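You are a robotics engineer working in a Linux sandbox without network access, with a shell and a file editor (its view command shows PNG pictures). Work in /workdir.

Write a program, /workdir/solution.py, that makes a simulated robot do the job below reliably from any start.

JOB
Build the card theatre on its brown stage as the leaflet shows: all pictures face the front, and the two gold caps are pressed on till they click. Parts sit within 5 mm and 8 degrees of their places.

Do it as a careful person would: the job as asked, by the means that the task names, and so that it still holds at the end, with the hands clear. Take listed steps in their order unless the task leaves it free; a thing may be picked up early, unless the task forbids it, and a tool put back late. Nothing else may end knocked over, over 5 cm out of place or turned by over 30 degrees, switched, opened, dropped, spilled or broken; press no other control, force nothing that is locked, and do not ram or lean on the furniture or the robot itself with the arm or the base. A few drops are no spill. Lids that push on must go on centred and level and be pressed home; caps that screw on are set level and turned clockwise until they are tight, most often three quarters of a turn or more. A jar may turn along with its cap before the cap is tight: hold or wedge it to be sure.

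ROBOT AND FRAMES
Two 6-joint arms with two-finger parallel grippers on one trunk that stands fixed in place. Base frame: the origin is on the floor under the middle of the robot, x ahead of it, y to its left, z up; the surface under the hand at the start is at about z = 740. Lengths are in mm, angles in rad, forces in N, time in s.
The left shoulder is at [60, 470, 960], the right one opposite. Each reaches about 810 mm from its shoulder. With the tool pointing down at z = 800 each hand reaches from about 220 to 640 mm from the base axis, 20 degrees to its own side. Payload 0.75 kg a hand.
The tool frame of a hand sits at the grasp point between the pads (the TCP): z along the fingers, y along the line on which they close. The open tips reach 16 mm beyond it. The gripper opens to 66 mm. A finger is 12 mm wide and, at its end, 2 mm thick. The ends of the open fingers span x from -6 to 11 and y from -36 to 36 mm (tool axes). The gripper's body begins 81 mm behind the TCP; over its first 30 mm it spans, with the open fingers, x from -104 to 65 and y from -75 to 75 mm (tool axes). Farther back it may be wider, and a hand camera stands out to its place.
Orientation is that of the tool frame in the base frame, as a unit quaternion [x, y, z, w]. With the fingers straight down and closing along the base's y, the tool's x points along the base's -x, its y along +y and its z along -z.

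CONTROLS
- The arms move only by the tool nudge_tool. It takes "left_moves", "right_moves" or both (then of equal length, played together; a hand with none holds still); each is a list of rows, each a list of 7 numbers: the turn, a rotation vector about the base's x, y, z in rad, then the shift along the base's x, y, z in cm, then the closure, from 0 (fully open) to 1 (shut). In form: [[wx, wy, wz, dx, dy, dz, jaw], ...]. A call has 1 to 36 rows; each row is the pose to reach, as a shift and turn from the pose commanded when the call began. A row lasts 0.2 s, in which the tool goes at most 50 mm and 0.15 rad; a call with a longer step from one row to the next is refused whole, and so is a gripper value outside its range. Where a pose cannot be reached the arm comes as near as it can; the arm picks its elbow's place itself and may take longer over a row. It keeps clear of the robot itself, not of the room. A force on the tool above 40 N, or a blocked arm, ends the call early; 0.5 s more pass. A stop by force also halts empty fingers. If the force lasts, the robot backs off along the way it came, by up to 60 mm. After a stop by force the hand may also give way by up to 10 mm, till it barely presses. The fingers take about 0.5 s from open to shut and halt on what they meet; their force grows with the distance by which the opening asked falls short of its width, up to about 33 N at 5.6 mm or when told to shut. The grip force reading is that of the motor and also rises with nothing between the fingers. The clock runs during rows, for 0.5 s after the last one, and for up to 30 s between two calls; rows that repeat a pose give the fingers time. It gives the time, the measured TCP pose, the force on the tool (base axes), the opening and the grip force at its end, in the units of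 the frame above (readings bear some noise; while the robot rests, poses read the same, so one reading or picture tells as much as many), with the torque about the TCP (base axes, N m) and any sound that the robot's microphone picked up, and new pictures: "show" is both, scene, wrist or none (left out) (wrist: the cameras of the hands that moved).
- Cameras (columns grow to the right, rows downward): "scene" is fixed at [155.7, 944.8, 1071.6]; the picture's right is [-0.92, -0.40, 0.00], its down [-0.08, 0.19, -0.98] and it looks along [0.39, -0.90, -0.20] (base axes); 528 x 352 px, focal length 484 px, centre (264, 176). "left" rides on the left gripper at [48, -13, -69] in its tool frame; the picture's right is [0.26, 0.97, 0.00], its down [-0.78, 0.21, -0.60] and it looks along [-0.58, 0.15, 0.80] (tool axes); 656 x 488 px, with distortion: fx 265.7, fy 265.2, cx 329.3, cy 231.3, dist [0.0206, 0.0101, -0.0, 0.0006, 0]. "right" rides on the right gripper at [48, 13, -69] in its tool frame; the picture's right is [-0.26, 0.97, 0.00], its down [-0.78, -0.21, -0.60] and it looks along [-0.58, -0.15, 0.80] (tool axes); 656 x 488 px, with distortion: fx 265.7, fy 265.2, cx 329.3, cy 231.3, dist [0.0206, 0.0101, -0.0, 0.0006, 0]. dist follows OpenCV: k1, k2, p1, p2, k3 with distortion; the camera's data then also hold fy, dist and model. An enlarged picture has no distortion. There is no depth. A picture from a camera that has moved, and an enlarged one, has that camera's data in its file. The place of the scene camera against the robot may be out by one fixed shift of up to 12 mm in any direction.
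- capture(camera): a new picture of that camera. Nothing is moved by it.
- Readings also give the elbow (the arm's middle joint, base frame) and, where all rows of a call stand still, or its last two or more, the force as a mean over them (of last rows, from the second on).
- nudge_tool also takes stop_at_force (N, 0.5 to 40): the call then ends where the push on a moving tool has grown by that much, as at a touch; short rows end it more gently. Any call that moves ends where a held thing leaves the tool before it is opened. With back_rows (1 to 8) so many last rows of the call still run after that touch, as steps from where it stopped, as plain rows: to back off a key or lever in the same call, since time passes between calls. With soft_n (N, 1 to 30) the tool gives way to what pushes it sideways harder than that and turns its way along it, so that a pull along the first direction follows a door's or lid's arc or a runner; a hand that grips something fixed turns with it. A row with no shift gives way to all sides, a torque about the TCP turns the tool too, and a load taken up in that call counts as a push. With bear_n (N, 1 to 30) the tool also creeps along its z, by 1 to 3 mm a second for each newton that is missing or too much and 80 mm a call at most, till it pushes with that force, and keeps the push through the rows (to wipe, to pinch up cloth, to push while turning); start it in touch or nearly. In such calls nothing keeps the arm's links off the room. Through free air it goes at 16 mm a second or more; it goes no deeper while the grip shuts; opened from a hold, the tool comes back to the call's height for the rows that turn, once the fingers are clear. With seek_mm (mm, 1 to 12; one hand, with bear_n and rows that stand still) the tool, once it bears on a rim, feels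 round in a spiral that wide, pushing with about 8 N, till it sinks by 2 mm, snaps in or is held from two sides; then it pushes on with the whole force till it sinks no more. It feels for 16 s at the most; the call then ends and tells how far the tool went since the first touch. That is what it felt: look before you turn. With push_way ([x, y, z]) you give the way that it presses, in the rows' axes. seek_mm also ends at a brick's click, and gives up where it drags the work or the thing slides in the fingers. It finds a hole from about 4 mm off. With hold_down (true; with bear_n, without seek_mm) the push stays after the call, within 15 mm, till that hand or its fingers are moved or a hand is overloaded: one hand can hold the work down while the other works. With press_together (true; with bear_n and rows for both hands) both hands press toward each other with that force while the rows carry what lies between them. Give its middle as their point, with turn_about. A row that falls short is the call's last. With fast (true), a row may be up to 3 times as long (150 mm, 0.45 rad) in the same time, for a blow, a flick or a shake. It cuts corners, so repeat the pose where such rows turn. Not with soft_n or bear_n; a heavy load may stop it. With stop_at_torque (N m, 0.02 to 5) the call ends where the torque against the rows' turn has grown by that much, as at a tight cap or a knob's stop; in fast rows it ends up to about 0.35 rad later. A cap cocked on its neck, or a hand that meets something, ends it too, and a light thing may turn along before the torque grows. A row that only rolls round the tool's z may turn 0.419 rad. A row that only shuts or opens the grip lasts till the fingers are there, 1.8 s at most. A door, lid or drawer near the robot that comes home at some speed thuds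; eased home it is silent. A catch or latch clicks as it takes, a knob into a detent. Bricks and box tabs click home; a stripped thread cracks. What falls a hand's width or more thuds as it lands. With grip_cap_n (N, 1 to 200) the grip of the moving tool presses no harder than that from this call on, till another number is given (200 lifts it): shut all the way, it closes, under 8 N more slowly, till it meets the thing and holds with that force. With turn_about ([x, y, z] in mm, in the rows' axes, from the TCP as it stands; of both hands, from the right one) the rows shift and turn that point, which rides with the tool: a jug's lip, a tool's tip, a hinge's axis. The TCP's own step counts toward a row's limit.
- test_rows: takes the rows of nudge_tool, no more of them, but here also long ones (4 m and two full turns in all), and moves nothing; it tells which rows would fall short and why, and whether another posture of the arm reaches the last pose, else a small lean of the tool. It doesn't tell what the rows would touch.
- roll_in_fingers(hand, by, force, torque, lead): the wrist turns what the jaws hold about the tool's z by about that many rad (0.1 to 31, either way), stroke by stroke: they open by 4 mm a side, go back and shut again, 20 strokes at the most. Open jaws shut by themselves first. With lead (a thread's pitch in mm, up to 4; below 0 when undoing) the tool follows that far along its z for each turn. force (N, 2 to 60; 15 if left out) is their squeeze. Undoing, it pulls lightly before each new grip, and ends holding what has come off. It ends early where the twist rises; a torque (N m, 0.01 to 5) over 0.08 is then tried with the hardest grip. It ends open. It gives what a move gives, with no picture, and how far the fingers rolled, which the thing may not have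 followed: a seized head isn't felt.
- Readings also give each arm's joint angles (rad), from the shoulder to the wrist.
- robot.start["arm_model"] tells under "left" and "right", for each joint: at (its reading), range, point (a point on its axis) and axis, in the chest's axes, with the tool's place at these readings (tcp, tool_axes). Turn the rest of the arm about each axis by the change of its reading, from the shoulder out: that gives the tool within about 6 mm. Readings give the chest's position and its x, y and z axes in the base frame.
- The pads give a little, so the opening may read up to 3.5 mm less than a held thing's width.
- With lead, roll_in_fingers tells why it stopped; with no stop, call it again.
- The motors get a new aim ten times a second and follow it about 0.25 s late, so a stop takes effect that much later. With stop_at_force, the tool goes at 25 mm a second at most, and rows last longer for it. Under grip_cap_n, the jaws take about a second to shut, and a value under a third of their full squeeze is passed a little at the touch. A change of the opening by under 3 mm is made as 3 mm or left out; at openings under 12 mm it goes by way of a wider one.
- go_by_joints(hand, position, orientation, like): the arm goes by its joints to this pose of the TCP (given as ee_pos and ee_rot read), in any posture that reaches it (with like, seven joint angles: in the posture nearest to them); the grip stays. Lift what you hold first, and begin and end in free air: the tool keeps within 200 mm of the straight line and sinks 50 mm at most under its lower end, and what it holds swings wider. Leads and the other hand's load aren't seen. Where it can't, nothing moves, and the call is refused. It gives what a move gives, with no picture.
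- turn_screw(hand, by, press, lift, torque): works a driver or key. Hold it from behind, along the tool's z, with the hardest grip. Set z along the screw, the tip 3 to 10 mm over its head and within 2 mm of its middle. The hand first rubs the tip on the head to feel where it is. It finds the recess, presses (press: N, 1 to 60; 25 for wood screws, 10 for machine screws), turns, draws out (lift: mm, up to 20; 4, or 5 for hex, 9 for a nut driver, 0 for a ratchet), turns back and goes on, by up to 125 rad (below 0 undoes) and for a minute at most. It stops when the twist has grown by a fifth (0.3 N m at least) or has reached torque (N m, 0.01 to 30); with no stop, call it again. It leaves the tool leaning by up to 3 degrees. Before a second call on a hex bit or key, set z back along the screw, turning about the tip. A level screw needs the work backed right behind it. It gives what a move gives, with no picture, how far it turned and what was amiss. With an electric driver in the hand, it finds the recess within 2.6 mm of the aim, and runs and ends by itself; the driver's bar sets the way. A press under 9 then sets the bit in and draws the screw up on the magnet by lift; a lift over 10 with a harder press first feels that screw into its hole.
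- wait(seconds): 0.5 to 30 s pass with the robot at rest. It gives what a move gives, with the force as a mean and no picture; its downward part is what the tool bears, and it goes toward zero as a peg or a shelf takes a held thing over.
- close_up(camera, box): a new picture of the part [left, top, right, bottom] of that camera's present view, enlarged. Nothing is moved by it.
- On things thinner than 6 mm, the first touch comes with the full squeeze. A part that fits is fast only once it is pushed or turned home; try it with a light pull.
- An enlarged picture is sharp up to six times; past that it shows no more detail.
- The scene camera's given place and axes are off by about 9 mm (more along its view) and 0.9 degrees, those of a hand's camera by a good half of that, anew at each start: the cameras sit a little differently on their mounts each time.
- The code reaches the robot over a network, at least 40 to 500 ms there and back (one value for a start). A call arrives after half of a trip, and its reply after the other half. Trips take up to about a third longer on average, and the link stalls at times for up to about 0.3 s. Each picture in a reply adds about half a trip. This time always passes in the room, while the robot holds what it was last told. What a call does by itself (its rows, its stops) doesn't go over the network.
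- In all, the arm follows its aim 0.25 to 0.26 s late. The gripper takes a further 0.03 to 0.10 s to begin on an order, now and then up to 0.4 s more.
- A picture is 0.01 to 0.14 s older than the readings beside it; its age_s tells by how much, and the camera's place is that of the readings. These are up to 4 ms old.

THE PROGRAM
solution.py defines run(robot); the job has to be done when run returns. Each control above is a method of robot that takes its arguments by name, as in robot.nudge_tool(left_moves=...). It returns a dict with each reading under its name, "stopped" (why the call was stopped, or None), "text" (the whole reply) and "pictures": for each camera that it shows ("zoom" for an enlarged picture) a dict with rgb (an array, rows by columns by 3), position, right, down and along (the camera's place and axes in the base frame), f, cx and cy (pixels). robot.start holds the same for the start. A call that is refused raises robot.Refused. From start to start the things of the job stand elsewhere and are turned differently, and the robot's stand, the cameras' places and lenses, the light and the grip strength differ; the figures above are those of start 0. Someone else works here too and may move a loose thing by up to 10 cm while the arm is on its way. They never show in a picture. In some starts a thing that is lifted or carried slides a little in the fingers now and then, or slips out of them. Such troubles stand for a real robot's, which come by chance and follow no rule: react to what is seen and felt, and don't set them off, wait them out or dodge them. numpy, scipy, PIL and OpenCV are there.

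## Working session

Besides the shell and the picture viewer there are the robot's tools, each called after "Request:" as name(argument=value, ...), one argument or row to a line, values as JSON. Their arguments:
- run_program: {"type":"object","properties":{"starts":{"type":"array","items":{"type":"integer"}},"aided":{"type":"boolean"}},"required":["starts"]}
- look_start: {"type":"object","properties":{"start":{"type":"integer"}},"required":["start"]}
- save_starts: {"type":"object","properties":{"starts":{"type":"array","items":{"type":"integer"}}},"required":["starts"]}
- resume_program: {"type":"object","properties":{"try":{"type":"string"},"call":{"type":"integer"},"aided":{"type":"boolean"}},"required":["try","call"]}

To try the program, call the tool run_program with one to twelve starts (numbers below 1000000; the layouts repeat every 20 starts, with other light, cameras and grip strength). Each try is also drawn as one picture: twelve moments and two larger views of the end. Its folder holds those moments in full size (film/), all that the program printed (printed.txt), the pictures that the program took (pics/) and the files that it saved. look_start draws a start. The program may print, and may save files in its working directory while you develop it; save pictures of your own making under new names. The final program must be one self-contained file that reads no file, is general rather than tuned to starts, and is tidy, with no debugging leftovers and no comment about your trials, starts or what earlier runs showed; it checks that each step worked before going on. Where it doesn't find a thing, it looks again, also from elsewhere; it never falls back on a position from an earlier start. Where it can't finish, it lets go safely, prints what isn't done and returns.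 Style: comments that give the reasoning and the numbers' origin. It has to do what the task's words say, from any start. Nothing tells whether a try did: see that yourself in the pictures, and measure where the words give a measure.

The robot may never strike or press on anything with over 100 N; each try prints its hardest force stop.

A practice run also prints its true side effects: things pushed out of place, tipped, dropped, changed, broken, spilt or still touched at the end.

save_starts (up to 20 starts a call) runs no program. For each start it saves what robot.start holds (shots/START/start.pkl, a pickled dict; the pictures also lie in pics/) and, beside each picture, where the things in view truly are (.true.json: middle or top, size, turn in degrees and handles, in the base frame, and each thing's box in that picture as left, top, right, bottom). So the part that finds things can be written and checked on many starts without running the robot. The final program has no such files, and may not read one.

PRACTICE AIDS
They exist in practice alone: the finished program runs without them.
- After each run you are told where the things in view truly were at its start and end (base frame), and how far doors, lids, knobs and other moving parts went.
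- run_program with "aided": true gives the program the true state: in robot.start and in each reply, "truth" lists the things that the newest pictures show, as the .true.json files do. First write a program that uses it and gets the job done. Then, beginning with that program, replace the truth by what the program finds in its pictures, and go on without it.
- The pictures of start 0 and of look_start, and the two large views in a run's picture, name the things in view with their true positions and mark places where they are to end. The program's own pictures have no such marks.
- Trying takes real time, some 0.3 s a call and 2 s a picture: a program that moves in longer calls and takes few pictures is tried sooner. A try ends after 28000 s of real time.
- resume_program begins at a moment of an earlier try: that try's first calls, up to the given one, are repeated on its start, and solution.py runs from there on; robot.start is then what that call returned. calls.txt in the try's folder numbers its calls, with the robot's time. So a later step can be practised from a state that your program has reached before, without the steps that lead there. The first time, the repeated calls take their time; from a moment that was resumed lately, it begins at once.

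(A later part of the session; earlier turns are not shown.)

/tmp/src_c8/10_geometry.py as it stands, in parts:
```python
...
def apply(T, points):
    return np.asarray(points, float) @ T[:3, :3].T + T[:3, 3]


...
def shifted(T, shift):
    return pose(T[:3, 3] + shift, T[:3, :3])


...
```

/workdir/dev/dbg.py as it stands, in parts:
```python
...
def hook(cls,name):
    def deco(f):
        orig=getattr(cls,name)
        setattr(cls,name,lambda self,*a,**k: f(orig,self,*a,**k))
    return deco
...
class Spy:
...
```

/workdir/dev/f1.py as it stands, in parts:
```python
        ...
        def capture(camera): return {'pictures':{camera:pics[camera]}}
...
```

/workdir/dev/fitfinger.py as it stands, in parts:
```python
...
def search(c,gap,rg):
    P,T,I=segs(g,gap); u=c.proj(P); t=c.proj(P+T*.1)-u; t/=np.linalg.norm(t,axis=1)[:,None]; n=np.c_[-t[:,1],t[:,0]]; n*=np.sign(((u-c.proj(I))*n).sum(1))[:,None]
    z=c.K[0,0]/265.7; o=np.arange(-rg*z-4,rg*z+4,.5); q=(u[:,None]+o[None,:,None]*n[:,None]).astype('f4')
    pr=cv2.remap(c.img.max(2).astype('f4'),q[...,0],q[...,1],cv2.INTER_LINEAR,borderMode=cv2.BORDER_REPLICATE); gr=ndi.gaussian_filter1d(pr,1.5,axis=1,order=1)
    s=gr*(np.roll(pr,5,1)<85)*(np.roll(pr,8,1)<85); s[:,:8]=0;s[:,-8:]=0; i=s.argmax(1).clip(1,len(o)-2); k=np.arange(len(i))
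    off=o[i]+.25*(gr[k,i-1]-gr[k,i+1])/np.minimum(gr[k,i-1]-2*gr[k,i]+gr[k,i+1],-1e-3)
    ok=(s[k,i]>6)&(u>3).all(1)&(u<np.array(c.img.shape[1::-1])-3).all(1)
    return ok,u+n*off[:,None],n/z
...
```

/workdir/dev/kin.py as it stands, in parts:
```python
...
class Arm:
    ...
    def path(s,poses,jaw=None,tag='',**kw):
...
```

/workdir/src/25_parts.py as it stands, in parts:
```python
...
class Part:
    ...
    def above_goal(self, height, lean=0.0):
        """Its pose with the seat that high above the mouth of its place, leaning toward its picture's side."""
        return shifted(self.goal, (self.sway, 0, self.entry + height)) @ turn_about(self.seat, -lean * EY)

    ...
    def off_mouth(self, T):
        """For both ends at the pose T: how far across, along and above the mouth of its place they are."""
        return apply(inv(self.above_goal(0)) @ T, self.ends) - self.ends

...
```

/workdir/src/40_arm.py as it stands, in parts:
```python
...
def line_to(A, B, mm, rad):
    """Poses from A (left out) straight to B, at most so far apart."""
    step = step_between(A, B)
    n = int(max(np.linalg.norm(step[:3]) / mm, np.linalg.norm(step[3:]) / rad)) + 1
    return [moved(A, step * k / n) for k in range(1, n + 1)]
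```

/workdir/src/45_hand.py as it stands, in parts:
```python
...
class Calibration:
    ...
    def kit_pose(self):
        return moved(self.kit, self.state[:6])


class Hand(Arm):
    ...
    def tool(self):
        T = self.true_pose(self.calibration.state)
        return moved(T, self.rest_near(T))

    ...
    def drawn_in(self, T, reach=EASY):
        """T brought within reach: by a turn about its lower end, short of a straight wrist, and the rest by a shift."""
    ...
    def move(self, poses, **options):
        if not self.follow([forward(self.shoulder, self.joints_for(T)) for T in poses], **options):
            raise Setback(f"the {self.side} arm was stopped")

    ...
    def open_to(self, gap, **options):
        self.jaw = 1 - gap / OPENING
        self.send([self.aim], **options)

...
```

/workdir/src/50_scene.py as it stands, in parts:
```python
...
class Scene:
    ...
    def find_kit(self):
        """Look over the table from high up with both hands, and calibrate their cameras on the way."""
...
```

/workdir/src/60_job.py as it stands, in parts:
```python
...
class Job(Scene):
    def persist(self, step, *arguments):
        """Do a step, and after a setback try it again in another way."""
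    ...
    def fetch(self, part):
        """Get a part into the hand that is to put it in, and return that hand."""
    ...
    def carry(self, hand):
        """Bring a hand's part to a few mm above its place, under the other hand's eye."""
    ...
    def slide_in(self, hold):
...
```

```bash
cd /workdir && cat > dev/w1.py <<'E'
import glob,re,sys,os
lo=int(sys.argv[1]) if len(sys.argv)>1 else 36
minlean=float(sys.argv[2]) if len(sys.argv)>2 else 12
def nums(s): return [float(x) for x in re.findall(r'-?\d+\.?\d*',s)]
rows=[]
for f in sorted(glob.glob('/workdir/runs/*/log.txt')):
    run=os.path.basename(os.path.dirname(f))
    if int(run[:3])<lo: continue
    held=None; rel=None; cr=None; head=''
    for l in open(f):
        s=l.strip()
        if s.startswith('=='): head=' '.join(s.split()[1:-3]); rel=None
        elif s.startswith('held'):
            m=re.search(r'off \[(.*?)\] rot \[(.*?)\]',s); held=(nums(m[1]),nums(m[2]))
        elif s.startswith('> relax'): rel=nums(re.search(r'\[(.*?)\]',s)[1]); cr=None
        elif s.startswith('> creep') and rel: cr=nums(re.search(r'\[(.*?)\]',s)[1])
        elif s.startswith('BUILT') and rel and held:
            m=re.search(r'#\d+ (\d+) ([\d.]+) \[(.*?)\]',s)
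            if m and -held[1][1]>minlean and 'bunting' not in head:
                o=held[0]; d=nums(m[3]); ok=float(m[2])>0.6 and abs(d[2])<2.5
                rows.append((head.split()[0],-held[1][1],f"{run[:3]}_{run[9:]} {head[:34]:34} L{-held[1][1]:.0f} x{(o[0]+o[3])/2:+.1f} z{(o[2]+o[5])/2:.1f} -> {(cr or rel)[0]:+.1f} {(cr or rel)[2]:.1f} {'ok' if ok else 'BAD '+m[2]+str(d)}"))
            rel=None
for r in sorted(rows): print(r[2])
E
python3 dev/w1.py 36 13 | cut -c1-130
```

```text
053_62 autumn tree r t48 (-5,76) a0 L14   L15 x-0.0 z-4.1 -> +0.2 -4.2 ok
053_43 autumn tree r t48 (-9,80) a0 L22   L23 x-0.2 z-3.8 -> -0.0 -2.9 BAD 0.15[-0.1, -1.0, 11.6, 13.1, -20.9, -0.2]
053_44 autumn tree r t48 (-7,82) a0 L23   L23 x-0.1 z-2.8 -> +0.6 -3.3 ok
053_52 autumn tree r t48 (-9,80) a0 L23   L24 x+0.1 z-3.3 -> +0.7 -2.6 ok
048_52 autumn tree r t48 (-9,80) a0 L23   L24 x+0.2 z-3.3 -> +0.9 -2.7 ok
053_44 backdrop l t56 (86,126) a17 L14    L14 x+0.5 z-4.1 -> +1.5 -4.9 ok
053_62 backdrop l t64 (28,128) a16 L34 >  L14 x+0.2 z-4.9 -> +0.2 -4.8 ok
048_52 backdrop l t67 (91,130) a19 L15    L16 x-0.6 z-3.8 -> +0.5 -3.9 ok
053_52 backdrop l t56 (90,128) a20 L15    L16 x-0.2 z-3.7 -> +0.6 -3.7 ok
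053_44 blossom tree l t48 (3,79) a0 L14   L14 x+0.5 z-4.8 -> +1.2 -3.4 ok
053_52 blossom tree l t48 (1,85) a0 L17   L18 x-0.1 z-3.7 -> +1.0 -3.3 ok
048_52 blossom tree l t48 (1,85) a0 L17   L19 x+0.1 z-4.2 -> +1.3 -4.3 ok
053_62 blossom tree l t48 (1,89) a0 L29   L29 x+0.3 z-3.3 -> +0.8 -2.5 ok
048_55 boat r t32 (-11,43) a0 L30 > l t56 L18 x+1.1 z-2.1 -> -0.3 -3.5 ok
053_55 boat r t32 (-7,42) a0 L32 > l t56  L18 x+0.9 z-4.0 -> +1.0 -3.4 ok
053_62 boat r t40 (1,55) a0 L23           L25 x+0.8 z-3.2 -> +1.2 -3.1 ok
053_44 boat r t40 (-2,58) a0 L40 > l t48  L30 x-0.2 z-1.6 -> +0.4 -1.6 ok
053_43 boat r t40 (-2,58) a0 L39 > l t48  L31 x+0.2 z-2.8 -> +0.3 -1.4 ok
048_52 boat r t40 (-2,58) a0 L39 > l t48  L33 x+0.5 z-1.8 -> +0.9 -1.8 ok
053_52 boat r t40 (-2,58) a0 L39 > l t48  L33 x-0.3 z-2.5 -> -0.1 -2.3 ok
048_52 frog r t48 (-3,42) a0 L16          L16 x+0.2 z-3.9 -> +0.1 -2.6 ok
053_43 frog r t48 (-3,42) a0 L15          L16 x-0.2 z-2.8 -> +0.3 -2.5 ok
053_52 frog r t48 (-3,42) a0 L16          L16 x-0.2 z-2.1 -> -0.4 -2.5 ok
053_44 frog r t48 (-3,42) a0 L16          L17 x-0.5 z-2.6 -> +0.0 -2.9 ok
048_52 left reeds l t24 (6,52) a0 L13     L14 x-0.2 z-4.4 -> +0.4 -4.7 ok
053_52 left reeds l t24 (6,52) a0 L13     L15 x-0.5 z-3.3 -> +0.2 -4.4 ok
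053_62 left reeds l t32 (7,61) a0 L23     L24 x-0.2 z-3.8 -> +0.9 -3.2 ok
053_43 right reeds r t32 (10,63) a0 L20   L21 x-0.3 z-4.2 -> +1.1 -3.9 ok
053_44 right reeds r t32 (10,63) a0 L21   L22 x-0.3 z-3.1 -> +0.4 -3.2 ok
053_52 right reeds r t32 (10,58) a0 L21   L22 x-0.2 z-4.3 -> +0.6 -3.8 ok
048_52 right reeds r t32 (10,58) a0 L21   L23 x-0.5 z-2.4 -> +0.1 -2.0 ok
053_44 teal waves r t32 (-11,26) a0 L40 > L20 x+0.2 z-2.1 -> -0.5 -1.3 ok
053_43 teal waves r t32 (-11,26) a0 L40 > L21 x-0.1 z-3.0 -> +0.8 -1.5 ok
053_62 teal waves r t24 (-30,26) a0 L21   L22 x+0.1 z-3.5 -> +0.3 -3.6 ok
053_52 teal waves r t32 (-11,26) a0 L40 > L24 x+0.2 z-2.4 -> +0.3 -2.1 ok
048_52 teal waves r t32 (-11,26) a0 L40 > L25 x+0.3 z-1.9 -> +0.2 -1.8 ok
```

```bash
cd /workdir && ls runs/055_start43/pics | head -5; python3 -c "
from PIL import Image
import glob
f=sorted(glob.glob('runs/055_start43/pics/*left.png'))
print(f[:3])
a=[Image.open(x) for x in (f[0],f[2])]
W=Image.new('RGB',(1312,488))
for i,x in enumerate(a): W.paste(x,(656*i,0))
W.save('/tmp/a.png')"
```

```text
485_left.json
485_left.png
487_left.json
487_left.png
488_left.json
['runs/055_start43/pics/485_left.png', 'runs/055_start43/pics/487_left.png', 'runs/055_start43/pics/488_left.png']
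```

View /tmp/a.png

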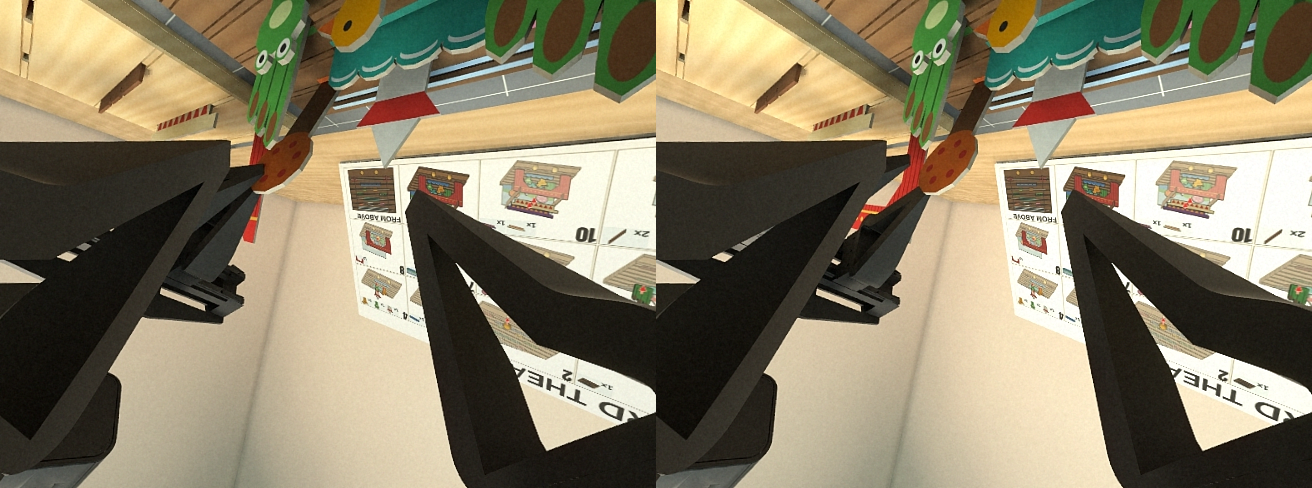

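```bash
cd /workdir && cat > solution.py <<'E'
def run(robot):
    def show(tag):
        out=[]
        for k in range(2):
            r=robot.capture(camera='left')
            out+=[(t['centre'],t['yaw'],t['tilt']) for t in r.get('truth') or [] if 'autumn' in t.get('name','') or k and 'stage' in t.get('name','')]
        print(tag,str(out).replace('.0',''))
    show('held')
    for cap in (8,3,1):
        r=robot.nudge_tool(right_moves=[[0,0,0,0,0,0,1]],grip_cap_n=cap); show(f"cap{cap} {r['right_finger_gap']} {r['right_ee_pos']}")
    for g in (3.5,7,18):
        r=robot.nudge_tool(right_moves=[[0,0,0,0,0,0,1-g/66]]); show(f"{g} {r['right_finger_gap']} {r['right_ee_pos']}")
E
```

```text
(no output)
```

Request:
resume_program(
  try="053_start43",
  call=434,
  aided=true,
)

```text
start 43: the program ran to its end; ended at 707 s after 20 calls; force stops 0; side effects: none; picture: runs/056_start43/film.png
truly, at the start (base frame, mm): blue waves card middle [490.0, 352.0, 775.0], turned -90.0 degrees; teal waves card middle [490.0, -177.0, 779.0], turned -90.0 degrees; duck figure middle [490.0, 239.0, 790.0], turned -90.0 degrees; frog figure middle [490.0, -257.0, 787.0], turned -90.0 degrees; boat figure middle [490.0, -317.0, 797.0], turned -90.0 degrees; reeds card middle [545.0, 247.0, 800.0], turned -90.0 degrees; reeds card middle [545.0, -177.0, 800.0], turned -90.0 degrees; blossom tree middle [543.0, 347.0, 808.0], turned -90.0 degrees; autumn tree middle [543.0, -277.0, 808.0], turned -90.0 degrees; backdrop middle [708.0, 307.0, 827.0], turned -90.0 degrees; curtain arch middle [713.0, -237.0, 827.0], turned -90.0 degrees; roof rail middle [600.0, 307.0, 773.0], turned -90.0 degrees; roof rail middle [600.0, -237.0, 773.0], turned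 -90.0 degrees; purple bunting card middle [655.0, 307.0, 779.0], turned -90.0 degrees; cream bunting card middle [655.0, -237.0, 779.0], turned -90.0 degrees; footlight cap middle [475.0, 119.0, 765.0], turned -90.0 degrees
truly, at the end (base frame, mm): blue waves card middle [588.0, 35.0, 776.0], turned -88.0 degrees; teal waves card middle [651.0, 36.0, 780.0], turned -88.0 degrees; duck figure middle [608.0, 55.0, 791.0], turned -88.0 degrees; frog figure middle [609.0, 5.0, 788.0], turned -88.0 degrees; boat figure middle [672.0, 29.0, 798.0], turned -88.0 degrees; reeds card middle [628.0, 94.0, 801.0], turned -88.0 degrees; reeds card middle [630.0, -23.0, 801.0], turned -88.0 degrees; blossom tree middle [543.0, 347.0, 808.0], turned -90.0 degrees; autumn tree middle [648.0, -23.0, 813.0], turned -87.0 degrees; backdrop middle [708.0, 307.0, 827.0], turned -90.0 degrees; curtain arch middle [713.0, -237.0, 827.0], turned -90.0 degrees; roof rail middle [600.0, 307.0, 773.0], turned -90.0 degrees; roof rail middle [600.0, -237.0, 773.0], turned -90.0 degrees; purple bunting card middle [655.0, 307.0, 779.0], turned -90.0 degrees; cream bunting card middle [655.0, -237.0, 779.0], turned -90.0 degrees; footlight cap middle [539.0, 68.0, 776.0], turned -90.0 degrees
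held [([654, -23, 817], -90, 23), ([654, -23, 817], -90, 23)]
cap8 1.8 [634.8, -38.1, 859.4] [([654, -23, 817], -90, 22), ([654, -23, 817], -90, 22)]
cap3 2.0 [634.8, -37.8, 859.7] [([654, -22, 817], -90, 22), ([654, -22, 817], -90, 22)]
cap1 2.2 [635.5, -38.5, 857.3] [([654, -23, 815], -90, 22), ([654, -23, 815], -90, 22)]
3.5 2.8 [635.0, -38.1, 857.1] [([660, -28, 810], -89, 19), ([659, -24, 807], -90, 17)]
7 7.6 [637.7, -42.0, 859.2] [([651, -23, 814], -87, 29), ([651, -23, 814], -87, 29)]
18 17.6 [637.5, -41.4, 859.9] [([648, -23, 812], -87, 32), ([648, -23, 812], -87, 32)]
```

```bash
cd /workdir && cat > solution.py <<'E'
def run(robot):
    pass
E
ls runs/053_start43/pics | awk -F_ '$1>480 && $1<530' | grep png | tr '\n' ' '; ls runs/053_start43/ov | sed -n '66,72p'
```

```text
481_zoom.png 482_right.png 488_zoom.png 493_left.png 495_zoom.png 500_left.png 502_zoom.png 514_left.png 517_right.png 520_left.png 523_right.png 526_left.png 529_right.png 066_autumn_tree.jpg
067_autumn_tree.jpg
068_end.jpg
069_end.jpg
070_end.jpg
071_loc.jpg
```

```bash
cd /workdir && python3 -c "
from PIL import Image
a=Image.open('runs/053_start43/pics/495_zoom.png').rotate(180); print(a.size)
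w,h=a.size
a.crop((int(w*.2),int(h*.52),int(w*.6),int(h*.85))).resize((1200,740),Image.BICUBIC).save('/tmp/a.png')"
```

```text
(656, 489)
```

View /tmp/a.png

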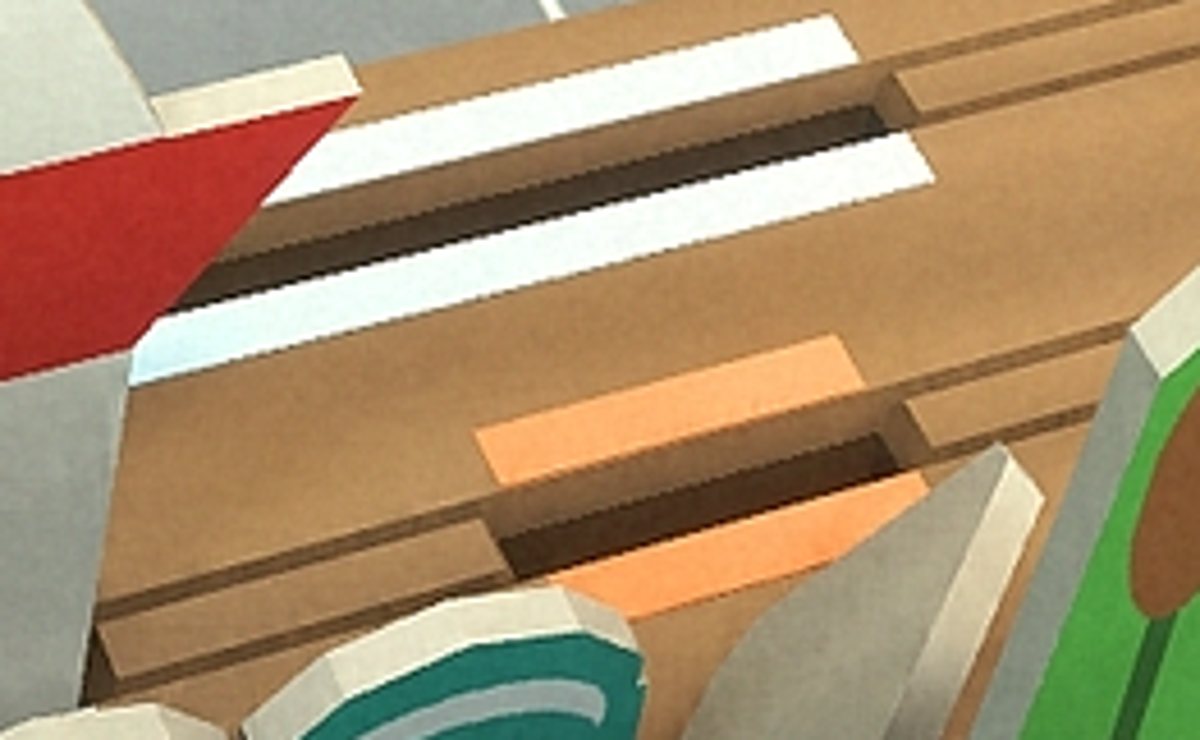

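```bash
cd /workdir && cat > solution.py <<'E'
def run(robot):
    def show(tag,n=2):
        out=[]
        for k in range(n):
            r=robot.capture(camera='left')
            out+=[(t['centre'],t['yaw'],t['tilt']) for t in r.get('truth') or [] if 'autumn' in t.get('name','')]
        print(tag,str(out).replace('.0',''))
    r=robot.nudge_tool(right_moves=[[0,0,0,0,0,0,1-60/66]]); show(f"{r['right_finger_gap']} {r['right_ee_pos']}",6)
E
```

```text
(no output)
```

Request:
resume_program(
  try="053_start43",
  call=434,
  aided=true,
)

```text
start 43: the program ran to its end; ended at 698 s after 7 calls; force stops 0; side effects: none; picture: runs/057_start43/film.png
truly, at the start (base frame, mm): blue waves card middle [490.0, 352.0, 775.0], turned -90.0 degrees; teal waves card middle [490.0, -177.0, 779.0], turned -90.0 degrees; duck figure middle [490.0, 239.0, 790.0], turned -90.0 degrees; frog figure middle [490.0, -257.0, 787.0], turned -90.0 degrees; boat figure middle [490.0, -317.0, 797.0], turned -90.0 degrees; reeds card middle [545.0, 247.0, 800.0], turned -90.0 degrees; reeds card middle [545.0, -177.0, 800.0], turned -90.0 degrees; blossom tree middle [543.0, 347.0, 808.0], turned -90.0 degrees; autumn tree middle [543.0, -277.0, 808.0], turned -90.0 degrees; backdrop middle [708.0, 307.0, 827.0], turned -90.0 degrees; curtain arch middle [713.0, -237.0, 827.0], turned -90.0 degrees; roof rail middle [600.0, 307.0, 773.0], turned -90.0 degrees; roof rail middle [600.0, -237.0, 773.0], turned -90.0 degrees; purple bunting card middle [655.0, 307.0, 779.0], turned -90.0 degrees; cream bunting card middle [655.0, -237.0, 779.0], turned -90.0 degrees; footlight cap middle [475.0, 119.0, 765.0], turned -90.0 degrees
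truly, at the end (base frame, mm): blue waves card middle [588.0, 35.0, 776.0], turned -90.0 degrees; teal waves card middle [651.0, 35.0, 780.0], turned -90.0 degrees; duck figure middle [609.0, 55.0, 791.0], turned -90.0 degrees; frog figure middle [609.0, 5.0, 788.0], turned -90.0 degrees; boat figure middle [672.0, 27.0, 798.0], turned -90.0 degrees; reeds card middle [629.0, 94.0, 801.0], turned -90.0 degrees; reeds card middle [628.0, -22.0, 801.0], turned -90.0 degrees; blossom tree middle [543.0, 347.0, 808.0], turned -90.0 degrees; autumn tree middle [674.0, -23.0, 809.0], turned -90.0 degrees; backdrop middle [708.0, 307.0, 827.0], turned -90.0 degrees; curtain arch middle [713.0, -237.0, 827.0], turned -90.0 degrees; roof rail middle [600.0, 307.0, 773.0], turned -90.0 degrees; roof rail middle [600.0, -237.0, 773.0], turned -90.0 degrees; purple bunting card middle [655.0, 307.0, 779.0], turned -90.0 degrees; cream bunting card middle [655.0, -237.0, 779.0], turned -90.0 degrees; footlight cap middle [540.0, 71.0, 776.0], turned -91.0 degrees
60.2 [634.6, -38.0, 859.4] [([674, -23, 809], -90, 3), ([674, -23, 809], -90, 3), ([674, -23, 809], -90, 3), ([674, -23, 809], -90, 3), ([674, -23, 809], -90, 3), ([674, -23, 809], -90, 3)]
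```

```bash
cd /workdir && grep -lE "> open_t.*\|" runs/*/log.txt | tr '\n' ' '; for f in $(grep -lE "> open_t.*\|" runs/*/log.txt); do awk '/^==/{h=$2" "$3} /held/{match($0,/rot \[[^]]*\]/); r=substr($0,RSTART,RLENGTH)} /> (relax|creep)/{match($0,/\[[^]]*\]/); x=substr($0,RSTART,RLENGTH)} /> open_t.*\|/{n=split($0,a,"|"); print h,r,x,a[n]}' $f; done | sed -E 's/  */ /g' | head -50
```

```text
runs/036_start3/log.txt runs/038_start3/log.txt runs/039_start0/log.txt runs/039_start11/log.txt runs/039_start12/log.txt runs/039_start16/log.txt runs/039_start2/log.txt runs/039_start22/log.txt runs/039_start3/log.txt runs/039_start4/log.txt runs/042_start0/log.txt runs/042_start11/log.txt runs/042_start12/log.txt runs/042_start16/log.txt runs/042_start2/log.txt runs/042_start22/log.txt runs/042_start3/log.txt runs/042_start4/log.txt right reeds rot [ 0. -20.7 -0.1] reeds [613, -23, 801] y-93 t21
right reeds rot [ 0. -20.7 -0.1] reeds [628, -23, 801] y-93 t2
autumn tree rot [ 0.4 -19.7 -0.4] [2.8 1.4 1.1] autum [652, -27, 811] y-91 t21
autumn tree rot [ 0.4 -19.7 -0.4] [2.8 1.4 1.1] autum [668, 9, 791] y-103 t77
right reeds rot [ 0.3 -20.4 -0.2] [-21.5 12.5 55.7] reeds [619, -23, 801] y-87 t15
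right reeds rot [ 0.3 -20.4 -0.2] [-21.5 12.5 55.7] reeds [629, -23, 801] y-91 t0
autumn tree rot [ -0.2 -20.4 -0.1] [-27.5 -7.8 74. ] autum [655, -24, 811] y-89 t19
autumn tree rot [ -0.2 -20.4 -0.1] [-27.5 -7.8 74. ] autum [672, -25, 809] y-91 t1
blossom tree rot [ -0.5 -16.7 0.1] [-24.2 8.4 75. ] bloss [660, 85, 810] y-98 t15
blossom tree rot [ -0.5 -16.7 0.1] [-24.2 8.4 75. ] bloss [673, 84, 809] y-91 t0
backdrop l rot [ -0.7 -16.3 0.4] [-32. 87.7 111. ] backd [674, 35, 835] y-91 t16
backdrop l rot [ -0.7 -16.3 0.4] [-32. 87.7 111. ] backd [693, 36, 828] y-90 t0
boat r rot [-2.5 -6.3 0.1] [-3.7 6.7 35.7] boat [620, 78, 798] y-90 t4
boat r rot [-2.5 -6.3 0.1] [-3.7 6.7 35.7] boat [622, 77, 798] y-90 t0
boat r rot [-2.5 -6.3 0.1] [-3.7 6.7 35.7] boat [622, 77, 798] y-90 t0
boat r rot [-2.5 -6.3 0.1] [ 8.3 7.5 34.6] boat [622, 77, 798] y-90 t0
frog r rot [ 0. -9.8 0.5] [-10. 2.6 40.4] frog [558, 55, 789] y-90 t4
frog r rot [ 0. -9.8 0.5] [-10. 2.6 40.4] frog [559, 55, 788] y-90 t0
frog r rot [ 0. -9.8 0.5] [-10. 2.6 40.4] frog [559, 55, 788] y-90 t0
frog r rot [ 0. -9.8 0.5] [ 7.4 3.3 39.3] frog [559, 55, 788] y-90 t0
right reeds rot [-0.9 -6.5 0.5] [-7. 9.8 60.5] reeds [580, 27, 801] y-90 t1
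right reeds rot [-0.9 -6.5 0.5] [-7. 9.8 60.5] reeds [580, 27, 801] y-90 t0
right reeds rot [-0.9 -6.5 0.5] [ 7.3 9.7 58.4] reeds [580, 27, 801] y-90 t0
autumn tree rot [ 0.7 -15.7 0.2] [-25.1 -7. 75.7] autum [610, 25, 816] y-90 t16
autumn tree rot [ 0.7 -15.7 0.2] [-25.1 -7. 75.7] autum [612, 26, 809] y-90 t12
autumn tree rot [ 0.7 -15.7 0.2] [-25.1 -7. 75.7] autum [616, 26, 809] y-91 t6
autumn tree rot [ 0.7 -15.7 0.2] [-25.1 -7. 75.7] autum [619, 26, 809] y-91 t3
autumn tree rot [ 0.7 -15.7 0.2] [ 7.5 -6.5 75.4] autum [621, 26, 809] y-91 t1
blue waves rot [ -0. -12.2 -0.1] [-4.7 3.4 17.1] blue [534, -64, 784] y-90 t12
blue waves rot [ -0. -12.2 -0.1] [-4.7 3.4 17.1] blue [538, -64, 776] y-90 t0
blue waves rot [ -0. -12.2 -0.1] [-4.7 3.4 17.1] theat [565, -65, 765] y-90 t0
blue waves rot [ -0. -12.2 -0.1] [-4.7 3.4 17.1] theat [565, -65, 765] y-90 t0
blue waves rot [ -0. -12.2 -0.1] [ 7.7 4.6 16.5] theat [565, -65, 765] y-90 t0
teal waves rot [ 0.3 -8.7 0.1] [ -4.1 -11. 21.1] theat [564, -65, 765] y-90 t0
teal waves rot [ 0.3 -8.7 0.1] [ -4.1 -11. 21.1] theat [564, -65, 765] y-90 t0
teal waves rot [ 0.3 -8.7 0.1] [ -4.1 -11. 21.1] theat [564, -65, 765] y-90 t0
teal waves rot [ 0.3 -8.7 0.1] [ 7.8 -10.5 23. ] theat [564, -65, 765] y-90 t0
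left reeds rot [ -0.2 -11.4 -0.2] [-12.3 6. 54.9] reeds [572, -7, 809] y-90 t12
left reeds rot [ -0.2 -11.4 -0.2] [-12.3 6. 54.9] reeds [572, -6, 801] y-90 t11
left reeds rot [ -0.2 -11.4 -0.2] [-12.3 6. 54.9] reeds [578, -6, 801] y-90 t3
left reeds rot [ -0.2 -11.4 -0.2] [-12.3 6. 54.9] reeds [578, -6, 801] y-90 t3
left reeds rot [ -0.2 -11.4 -0.2] [ 6.9 5.4 53.3] reeds [579, -6, 801] y-90 t0
blossom tree rot [ -0. -14.2 0.2] [-20.5 10.3 76.2] bloss [609, -13, 818] y-90 t15
blossom tree rot [ -0. -14.2 0.2] [-20.5 10.3 76.2] bloss [612, -13, 809] y-90 t11
blossom tree rot [ -0. -14.2 0.2] [-20.5 10.3 76.2] bloss [621, -14, 809] y-90 t0
blossom tree rot [ -0. -14.2 0.2] [-20.5 10.3 76.2] bloss [625, -14, 809] y-90 t5
blossom tree rot [ -0. -14.2 0.2] [ 5. 4.6 79.6] bloss [632, -9, 812] y-89 t15
backdrop l rot [ -0.1 -12. -0.1] [-26.5 83.8 110.8] backd [625, -64, 835] y-91 t12
backdrop l rot [ -0.1 -12. -0.1] [-26.5 83.8 110.8] backd [625, -63, 822] y-92 t12
backdrop l rot [ -0.1 -12. -0.1] [-26.5 83.8 110.8] backd [627, -63, 823] y-92 t10
```

```bash
cd /workdir && cat > dev/w2.py <<'E'
import glob,re,sys,os
def nums(s): return [float(x) for x in re.findall(r'-?\d+\.?\d*',s)]
Z=dict(blue=776,teal=780,boat=798,frog=788,duck=791,reeds=801,autum=809,bloss=809,backd=828)
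rows=[]
for f in sorted(glob.glob('/workdir/runs/*/log.txt')):
    run=os.path.basename(os.path.dirname(f)); held=rel=None
    for l in open(f):
        s=l.strip()
        if s.startswith('held'):
            m=re.search(r'off \[(.*?)\] rot \[(.*?)\]',s); held=m and (nums(m[1]),nums(m[2])); rel=None
        elif re.match('> (relax|creep)',s): rel=nums(re.search(r'\[(.*?)\]',s)[1])
        elif s.startswith('> open_t') and '|' in s and held:
            t=s.split('|')[-1].split(); v=nums(s.split('|')[-1])
            if t[0] in Z and -held[1][1]>13:
                o=held[0]; rows.append((v[2]-Z[t[0]],f"{run[:3]}_{run[9:]} {t[0]} L{-held[1][1]:.0f} x{(o[0]+o[3])/2:+.1f} y{o[1]:+.1f} z{(o[2]+o[5])/2:.1f} roll{held[1][0]:+.1f} {rel} -> dz{v[2]-Z[t[0]]:.0f} yaw{v[3]+90:.0f} t{v[4]:.0f}"))
            held=None
for r in sorted(rows): print(r[1])
E
python3 dev/w2.py
```

```text
039_22 boat L23 x+1.2 y-0.7 z-4.2 roll+0.3 [-21.7, 1.1, 52.7] -> dz-1 yaw-5 t16
036_3 reeds L21 x-0.6 y-0.7 z-3.2 roll+0.0 None -> dz0 yaw-3 t21
038_3 reeds L20 x+0.0 y-0.2 z-3.8 roll+0.3 [-21.5, 12.5, 55.7] -> dz0 yaw3 t15
039_12 reeds L14 x+0.3 y+0.1 z-4.7 roll-0.1 [-12.5, 5.3, 48.9] -> dz0 yaw1 t11
039_12 reeds L21 x-0.2 y-0.3 z-2.9 roll+0.2 [-20.6, 7.2, 52.6] -> dz0 yaw0 t17
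042_12 teal L24 x+0.4 y+1.0 z-1.8 roll+0.1 [-11.9, 31.7, 28.1] -> dz0 yaw0 t0
042_2 teal L22 x+0.4 y-1.4 z-3.6 roll-0.2 [-9.0, -30.1, 19.9] -> dz0 yaw-1 t9
042_22 teal L23 x-0.0 y-2.0 z-2.7 roll-0.8 [-10.1, -30.1, 21.8] -> dz0 yaw0 t0
042_3 teal L21 x-0.2 y+0.4 z-2.3 roll+0.0 [-10.1, 27.6, 24.9] -> dz0 yaw0 t3
042_4 frog L16 x+0.1 y-1.1 z-4.0 roll+0.7 [-11.5, -6.9, 36.0] -> dz0 yaw1 t10
042_4 teal L21 x+0.4 y+0.4 z-3.2 roll+0.1 [-9.2, 26.3, 23.9] -> dz0 yaw0 t6
038_3 bloss L17 x-0.2 y+0.0 z-3.2 roll-0.5 [-24.2, 8.4, 75.0] -> dz1 yaw-8 t15
039_12 frog L14 x-0.6 y-0.3 z-3.7 roll+0.7 [-9.6, -5.4, 33.3] -> dz1 yaw-3 t9
039_22 teal L22 x+0.4 y-1.6 z-3.3 roll-0.1 [-9.4, -12.3, 21.8] -> dz1 yaw0 t13
042_0 autum L17 x-1.6 y+0.6 z-2.4 roll+0.6 [-24.7, -11.1, 69.7] -> dz1 yaw3 t10
042_2 autum L14 x-0.3 y+0.0 z-3.7 roll+0.5 [-19.0, -8.5, 71.7] -> dz1 yaw-1 t9
042_22 autum L16 x-0.1 y-1.1 z-3.8 roll+0.1 [-19.7, -16.0, 67.5] -> dz1 yaw0 t10
036_3 autum L20 x-2.3 y-0.3 z-2.6 roll+0.4 None -> dz2 yaw-1 t21
038_3 autum L20 x-0.3 y-0.6 z-2.6 roll-0.2 [-27.5, -7.8, 74.0] -> dz2 yaw1 t19
042_12 boat L36 x+1.4 y+5.9 z-3.0 roll+0.6 [-25.7, 7.4, 37.9] -> dz3 yaw0 t46
042_2 bloss L30 x-0.2 y-0.1 z-2.9 roll-0.5 [-44.7, 2.1, 75.7] -> dz3 yaw-2 t33
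042_22 bloss L30 x-0.4 y-0.2 z-2.2 roll-0.6 [-44.4, 2.0, 76.5] -> dz4 yaw0 t30
039_2 bloss L28 x+0.3 y-0.1 z-3.7 roll+1.1 [-39.8, 0.9, 72.6] -> dz5 yaw2 t29
042_4 boat L30 x-0.5 y-0.2 z-2.0 roll-0.3 [-22.7, 4.4, 38.9] -> dz5 yaw0 t35
039_22 bloss L28 x-0.1 y+0.2 z-2.5 roll+0.8 [-40.5, 0.7, 75.2] -> dz6 yaw1 t24
038_3 backd L16 x+0.1 y+0.8 z-2.1 roll-0.7 [-32.0, 87.7, 111.0] -> dz7 yaw-1 t16
039_0 autum L16 x-1.4 y+1.6 z-2.6 roll+0.7 [-25.1, -7.0, 75.7] -> dz7 yaw0 t16
039_12 autum L22 x-0.1 y-1.3 z-3.2 roll+0.2 [-30.4, -10.4, 69.6] -> dz8 yaw-1 t23
042_2 backd L15 x+0.1 y+0.9 z-3.8 roll+0.2 [-32.7, -79.2, 114.3] -> dz8 yaw0 t15
039_11 bloss L14 x-0.5 y+1.0 z-3.4 roll-0.0 [-20.5, 10.3, 76.2] -> dz9 yaw0 t15
039_12 bloss L17 x+0.4 y-0.0 z-4.2 roll-0.3 [-23.2, 9.1, 71.5] -> dz9 yaw0 t17
039_2 boat L23 x+0.0 y+1.4 z-2.5 roll+1.3 [-21.4, 1.9, 48.7] -> dz9 yaw1 t23
039_2 teal L22 x+0.1 y-1.8 z-2.9 roll-0.2 [-9.5, -9.6, 20.1] -> dz9 yaw0 t21
039_3 teal L17 x-0.2 y+0.9 z-3.1 roll+0.2 [-7.2, 32.3, 20.3] -> dz9 yaw0 t17
039_2 autum L13 x-0.3 y+0.1 z-2.5 roll+0.3 [-18.2, -9.2, 73.4] -> dz10 yaw0 t13
039_22 autum L14 x-0.2 y-1.1 z-3.2 roll+0.4 [-18.1, -9.8, 73.1] -> dz11 yaw0 t14
039_4 teal L16 x-0.3 y-0.0 z-2.2 roll+0.0 [-6.9, 27.2, 28.5] -> dz13 yaw0 t16
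```

```bash
cd /workdir && cat dev/dbg.py | cut -c1-200 | head -120; cat dev/e20.py dev/build.sh
```

```text
# ---- dev hooks
import pickle, time, os, traceback, sys
np.set_printoptions(precision=1,suppress=True,linewidth=200)
_LAST=[]; _N=[0]; _T0=time.time(); _CALLS=[0]; _F=[None]; _NOW=[0]; _TRUTH=[None]
def log(*a):
    if _F[0] is None: _F[0]=open('log.txt','a')
    print(*a,file=_F[0],flush=True)
def hook(cls,name):
    def deco(f):
        orig=getattr(cls,name)
        setattr(cls,name,lambda self,*a,**k: f(orig,self,*a,**k))
    return deco
@hook(Fit,'__init__')
def _(o,self,*a,**k): o(self,*a,**k); _LAST.append(self); del _LAST[:-20]
def S6(s): return s*[1,1,1,1/DEG,1/DEG,1/DEG]
def overlay(fit,name):
    ims=[]
    for s,cam in fit.searches:
        view=s.view; sc=2
        im=cv2.resize(view.rgb[:,:,::-1].astype(np.uint8),None,fx=sc,fy=sc,interpolation=cv2.INTER_CUBIC)
        at=view.project(apply(inv(cam)@fit.pose,s.edges.point))
        for p,h in zip(at,s.hit): cv2.circle(im,tuple((((np.clip(p,-99,2000)+.5)*sc-.5)*16).astype(int)),24,(255,255,0) if h else (255,0,255),-1,cv2.LINE_AA,4)
        ims.append(cv2.resize(im,(984,732),interpolation=cv2.INTER_AREA))
    if ims:
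        os.makedirs('ov',exist_ok=True); _N[0]+=1; cv2.imwrite(f'ov/{_N[0]:03d}_{name.replace(" ","_")}.jpg',np.hstack(ims)); return f'#{_N[0]}'
@hook(Scene,'locate')
def _(o,self,hand,view,start=None):
    before=hand.tool; del _LAST[:]; ok=o(self,hand,view,start)
    if not _LAST: log('      loc',hand.side[0],'none'); return ok
    f=max(_LAST,key=lambda f:f.found*f.share)
    log('      loc',hand.side[0],'OK' if ok else 'FAIL',f'f{view.f[0]:.0f} n{len(_LAST)} {f.found} {f.share:.2f}',S6(step_between(before,hand.tool)),'' if ok and f.share>.7 or f.expected<60 else overl
    return ok
_EV=[0]
@hook(Scene,'best_fit')
def _(o,self,*a):
    f=o(self,*a); f.ev=0; _LAST.append(f); return f
@hook(Scene,'search_rack')
def _(o,self,card,rack,view):
    del _LAST[:]; o(self,card,rack,view)
    if _LAST and (card.pose is not None or _LAST[-1].share>.55): f=_LAST[-1]; log('      rack',card.name,'FOUND' if card.pose is not None else 'no',f'{f.ev:.2f} {f.found} {f.share:.2f}',f.pose[:3,3],r
def rd(h): r=h.reply; return f"c{_CALLS[0]} t{r['t']:.0f} gap {h.gap} F {r[h.side+'_wrist_force']}"
def fs(f): return f"{f.found} {f.share:.2f}"
@hook(Scene,'fit_held')
def _(o,self,hand,views):
    T=hand.tool@hand.grip; f=o(self,hand,views); pinch=hand.tool@pose(PINCH); part=hand.load
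    rel=inv(pinch)@f.pose@inv(T)@pinch
    log('   held',overlay(f,part.name),fs(f),'chg',S6(step_between(np.eye(4),rel)),'off',part.off_mouth(f.pose).ravel(),'rot',S6(step_between(part.goal,f.pose))[3:],rd(hand)); return f
@hook(Scene,'fit_standing')
def _(o,self,card,T,views):
    f=o(self,card,T,views); log('   stand',card.name,overlay(f,'stand'),fs(f),S6(step_between(T,f.pose))); return f
@hook(Scene,'fit_cap')
def _(o,self,T,views,*a):
    f=o(self,T,views,*a)
    if f.share>.5 or a: log('   cap',overlay(f,'cap'),fs(f),T[:3,3],S6(step_between(T,f.pose))[:3])
    return f
@hook(Scene,'fit_built')
def _(o,self,part,views):
    f=o(self,part,views); log('  BUILT',part.name,overlay(f,'end'),fs(f),S6(step_between(part.goal,f.pose)),f'c{_CALLS[0]}'); return f
@hook(Hand,'steer')
def _(o,self,T,near,tries=8):
    c=_CALLS[0]; ok=o(self,T,near,tries)
    log('     steer',self.side[0],ok,_CALLS[0]-c,self.load.off_mouth(self.tool@self.grip).ravel() if self.load else '',S6(step_between(T,self.tool)),f's{self.stretch(self.tool):.0f}',rd(self)); return
@hook(Hand,'open_to')
def _(o,self,gap,*a,**k):
    T=self.tool; r=o(self,gap,*a,**k); log('     jaw',self.side[0],gap,S6(step_between(T,self.tool)),rd(self)); return r
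@hook(Scene,'track_stage')
def _(o,self,view):
    o(self,view); log('      stage',[(f.found,round(f.share,2)) for f in _LAST[-2:]],np.round(S6(step_between(np.eye(4),_LAST[-1].pose))[[0,1,5]],2).tolist())
def desc(h): return f"{h.hand.side[0]} t{np.degrees(np.arccos(-h.grip[2,2])):.0f} ({h.pinch[1]:.0f},{h.pinch[2]:.0f}) a{h.askew/DEG:.0f} L{h.lean/DEG:.0f}"
_plan0=plan
def plan(sc,part,*a,**k):
    hs=_plan0(sc,part,*a,**k); log('==',part.name,' > '.join(map(desc,hs)),f'c{_CALLS[0]} t{_NOW[0]:.0f} real{time.time()-_T0:.0f}'); return hs
@hook(Setback,'__init__')
def _(o,self,*a): o(self,*a); log('SETBACK',*a,f'c{_CALLS[0]}',' < '.join(f.name for f in traceback.extract_stack()[::-1] if f.name not in ('_','<lambda>'))[:90])
class Spy:
    def __init__(self,robot): self._r=robot; self.start=robot.start; self.Refused=robot.Refused
    def __getattr__(self,name):
        def f(**k):
            r=getattr(self._r,name)(**k); _CALLS[0]+=1; _NOW[0]=r.get('t',_NOW[0])
            if r.get('truth'): _TRUTH[0]=r['truth']
            if name not in ('capture','close_up'):
                extra=[l for l in r['text'].split('\n') if l and not l.startswith(('t:','left_','right_','chest','left joints','right joints','stops so far','stopped in row'))]
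                if extra or r['stopped']: log('    !!',f'c{_CALLS[0]}',r['t'],r['stopped'],extra)
            return r
        return f
def checkpoint(job,name):
    r=job.robot; job.robot=None
    for h in job.hands: h.robot=None
    def ser(x):
        return {k:v for k,v in x.__dict__.items() if k not in ('robot','other','calibration','load','view','hands','parts','reply')}
    pickle.dump(dict(call=_CALLS[0],cal=job.calibration.__dict__,hands=[ser(h) for h in job.hands],loads=[h.load and h.load.name for h in job.hands],
        views=[{k:v for k,v in h.view.__dict__.items() if k not in ('hand','rgb','blind')} for h in job.hands],job={k:v for k,v in ser(job).items() if isinstance(v,(bool,int,float,np.ndarray))},
        parts=[(p.pose,p.built,p.sway) for p in job.parts]),open(f'ck_{_CALLS[0]:04d}_{name.replace(" ","_")}.pkl','wb'))
    job.robot=r
    for h in job.hands: h.robot=r
def restore(robot,path):
    d=pickle.load(open(path,'rb')); now=robot.start
    class R0: start=pickle.load(open('/workdir/shots/0/start.pkl','rb'))
    job=Job(R0); job.robot=robot; job.__dict__.update(d['job']); job.calibration.__dict__.update(d['cal']); _CALLS[0]=d['call']
    for p,x in zip(job.parts,d['parts']): p.pose,p.built,p.sway=x
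    for p in job.parts: p.goal=job.stage@p.on_stage
    for h,x,v,l in zip(job.hands,d['hands'],d['views'],d['loads']):
        h.__dict__.update(x); h.robot=robot; h.view=View.__new__(View); h.view.__dict__.update(v); h.load=next((p for p in job.parts if p.name==l),None)
    if now is not None: job.hands[0].rest_a_moment()
    return job
def snap(job,hand,part,tag):
    v=job.picture(hand.other,np.r_[apply(part.goal,part.points),apply(part.above_goal(5,.4),part.points)])
    os.makedirs('ov',exist_ok=True); _N[0]+=1
    cv2.imwrite(f'ov/{_N[0]:03d}_{tag}.jpg',cv2.resize(v.rgb[::-1,::-1,::-1].astype(np.uint8),(984,732))); log('   snap',_N[0],tag)
def go(job,parts,roof=True):
    try:
        for part in parts:
            if part.built: continue
            checkpoint(job,part.name)
            job.persist(job.build,part)
        if roof:
            checkpoint(job,'roof')
            job.persist(job.straighten_roof)
        for h in job.hands: job.stand_aside(h)
_run0=run
@hook(Job,'persist')
def _(o,self,step,*a):
    if a and isinstance(a[0],Part): checkpoint(self,a[0].name)
    elif step.__name__=='straighten_roof': checkpoint(self,'roof')
    o(self,step,*a)
    if step.__name__=='straighten_roof': log('DONE')
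def run(robot):
    try: _run0(Spy(robot))
    except Exception: log(traceback.format_exc()[-700:])
#!/bin/bash
# dev/build.sh [extra.py ...]: src modules + extra files -> solution.py
cd /workdir && cat src/*.py "$@" > solution.py && python3 -m py_compile solution.py && rm -rf __pycache__ && wc -l solution.py
```

```bash
cd /workdir && cat > dev/e23.py <<'E'
FORCE=[None]; VAR=[0]; NOTE=[]; JOB=[None]
@hook(Hold,'__init__')
def _(o,self,*a,**k):
    o(self,*a,**k)
    if FORCE[0]: self.lean=FORCE[0]; self.placing=self.part.above_goal(0,self.lean)@self.grip
def tr(hold):
    job=JOB[0]; part=hold.part; g=apply(job.calibration.kit_pose()@part.goal,part.middle)
    r=job.robot._r.capture(camera=hold.hand.other.side); key=part.name.replace('left ','').replace('right ','').split()[0]
    c=[t for t in r['truth'] if key in t.get('name','')]
    if not c: return (99,99,99)
    t=min(c,key=lambda t:np.linalg.norm(t['centre']-g))
    return (int(t['centre'][2]-round(761.3+part.middle[2])),int(t['tilt']),int(t['yaw']+90))
def let_upright(hold):
    hand, start = hold.hand, hold.hand.tool
    NOTE.append(np.round(hold.part.off_mouth(hand.tool@hand.grip).mean(0),1).tolist())
    gap = 5 + 0.12 * hold.pinch[2] + 10 * hold.lean
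    x, _, z = apply(inv(hold.part.above_goal(0)) @ start, PINCH - np.sign(start[0, 1]) * gap / 2 * EY)
    to_go = max(-hold.part.thickness / 2 - z * np.tan(9 * DEG) - x,0)
    half,end=(hand.drawn_in(shifted(start, s*to_go * EX), hand.STRETCH) for s in (.5,1))
    hand.open_to(min(gap+2*max(to_go-.05*z,0),66) if VAR[0]==1 else gap); NOTE.append(tr(hold))
    if VAR[0]==0: hand.move(line_to(start,end,2,.02))
    else:
        hand.jaw=1-min(gap+to_go,66)/66; hand.move(line_to(start,half,7,.07)); NOTE.append(tr(hold))
        hand.jaw=1-gap/66; hand.move(line_to(half,end,3,.03))
    NOTE.append(tr(hold))
Job.let_upright=staticmethod(let_upright)
def run(robot):
    job=JOB[0]=Job(Spy(robot)); job.find_kit(); job.persist(job.find_cards)
    rng=np.random.default_rng(int(abs(robot.start['left_ee_pos'][0])*10)); k=int(rng.integers(6))
    for i,n in ((9,10),(10,8),(8,3),(4,3)):
        part=job.parts[i]
        for trial in range(n):
            k+=1; VAR[0]=(1,2)[k%2]; FORCE[0]=rng.uniform(18,28)*DEG; del NOTE[:]
            try:
                hold=job.carry(job.fetch(part)); job.slide_in(hold)
            except Exception as e:
                print(part.name,'EXC',e); return
            end=tr(hold); ok=abs(end[0])<2 and end[1]<5
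            print(part.name[:5],f'V{VAR[0]} L{FORCE[0]/DEG:.0f}',*NOTE,'ok' if ok else f'BAD {end}')
            if not ok: part.pose=None; break
            part.pose=part.goal
E
dev/build.sh dev/dbg.py dev/e23.py
```

```text
2252 solution.py
```

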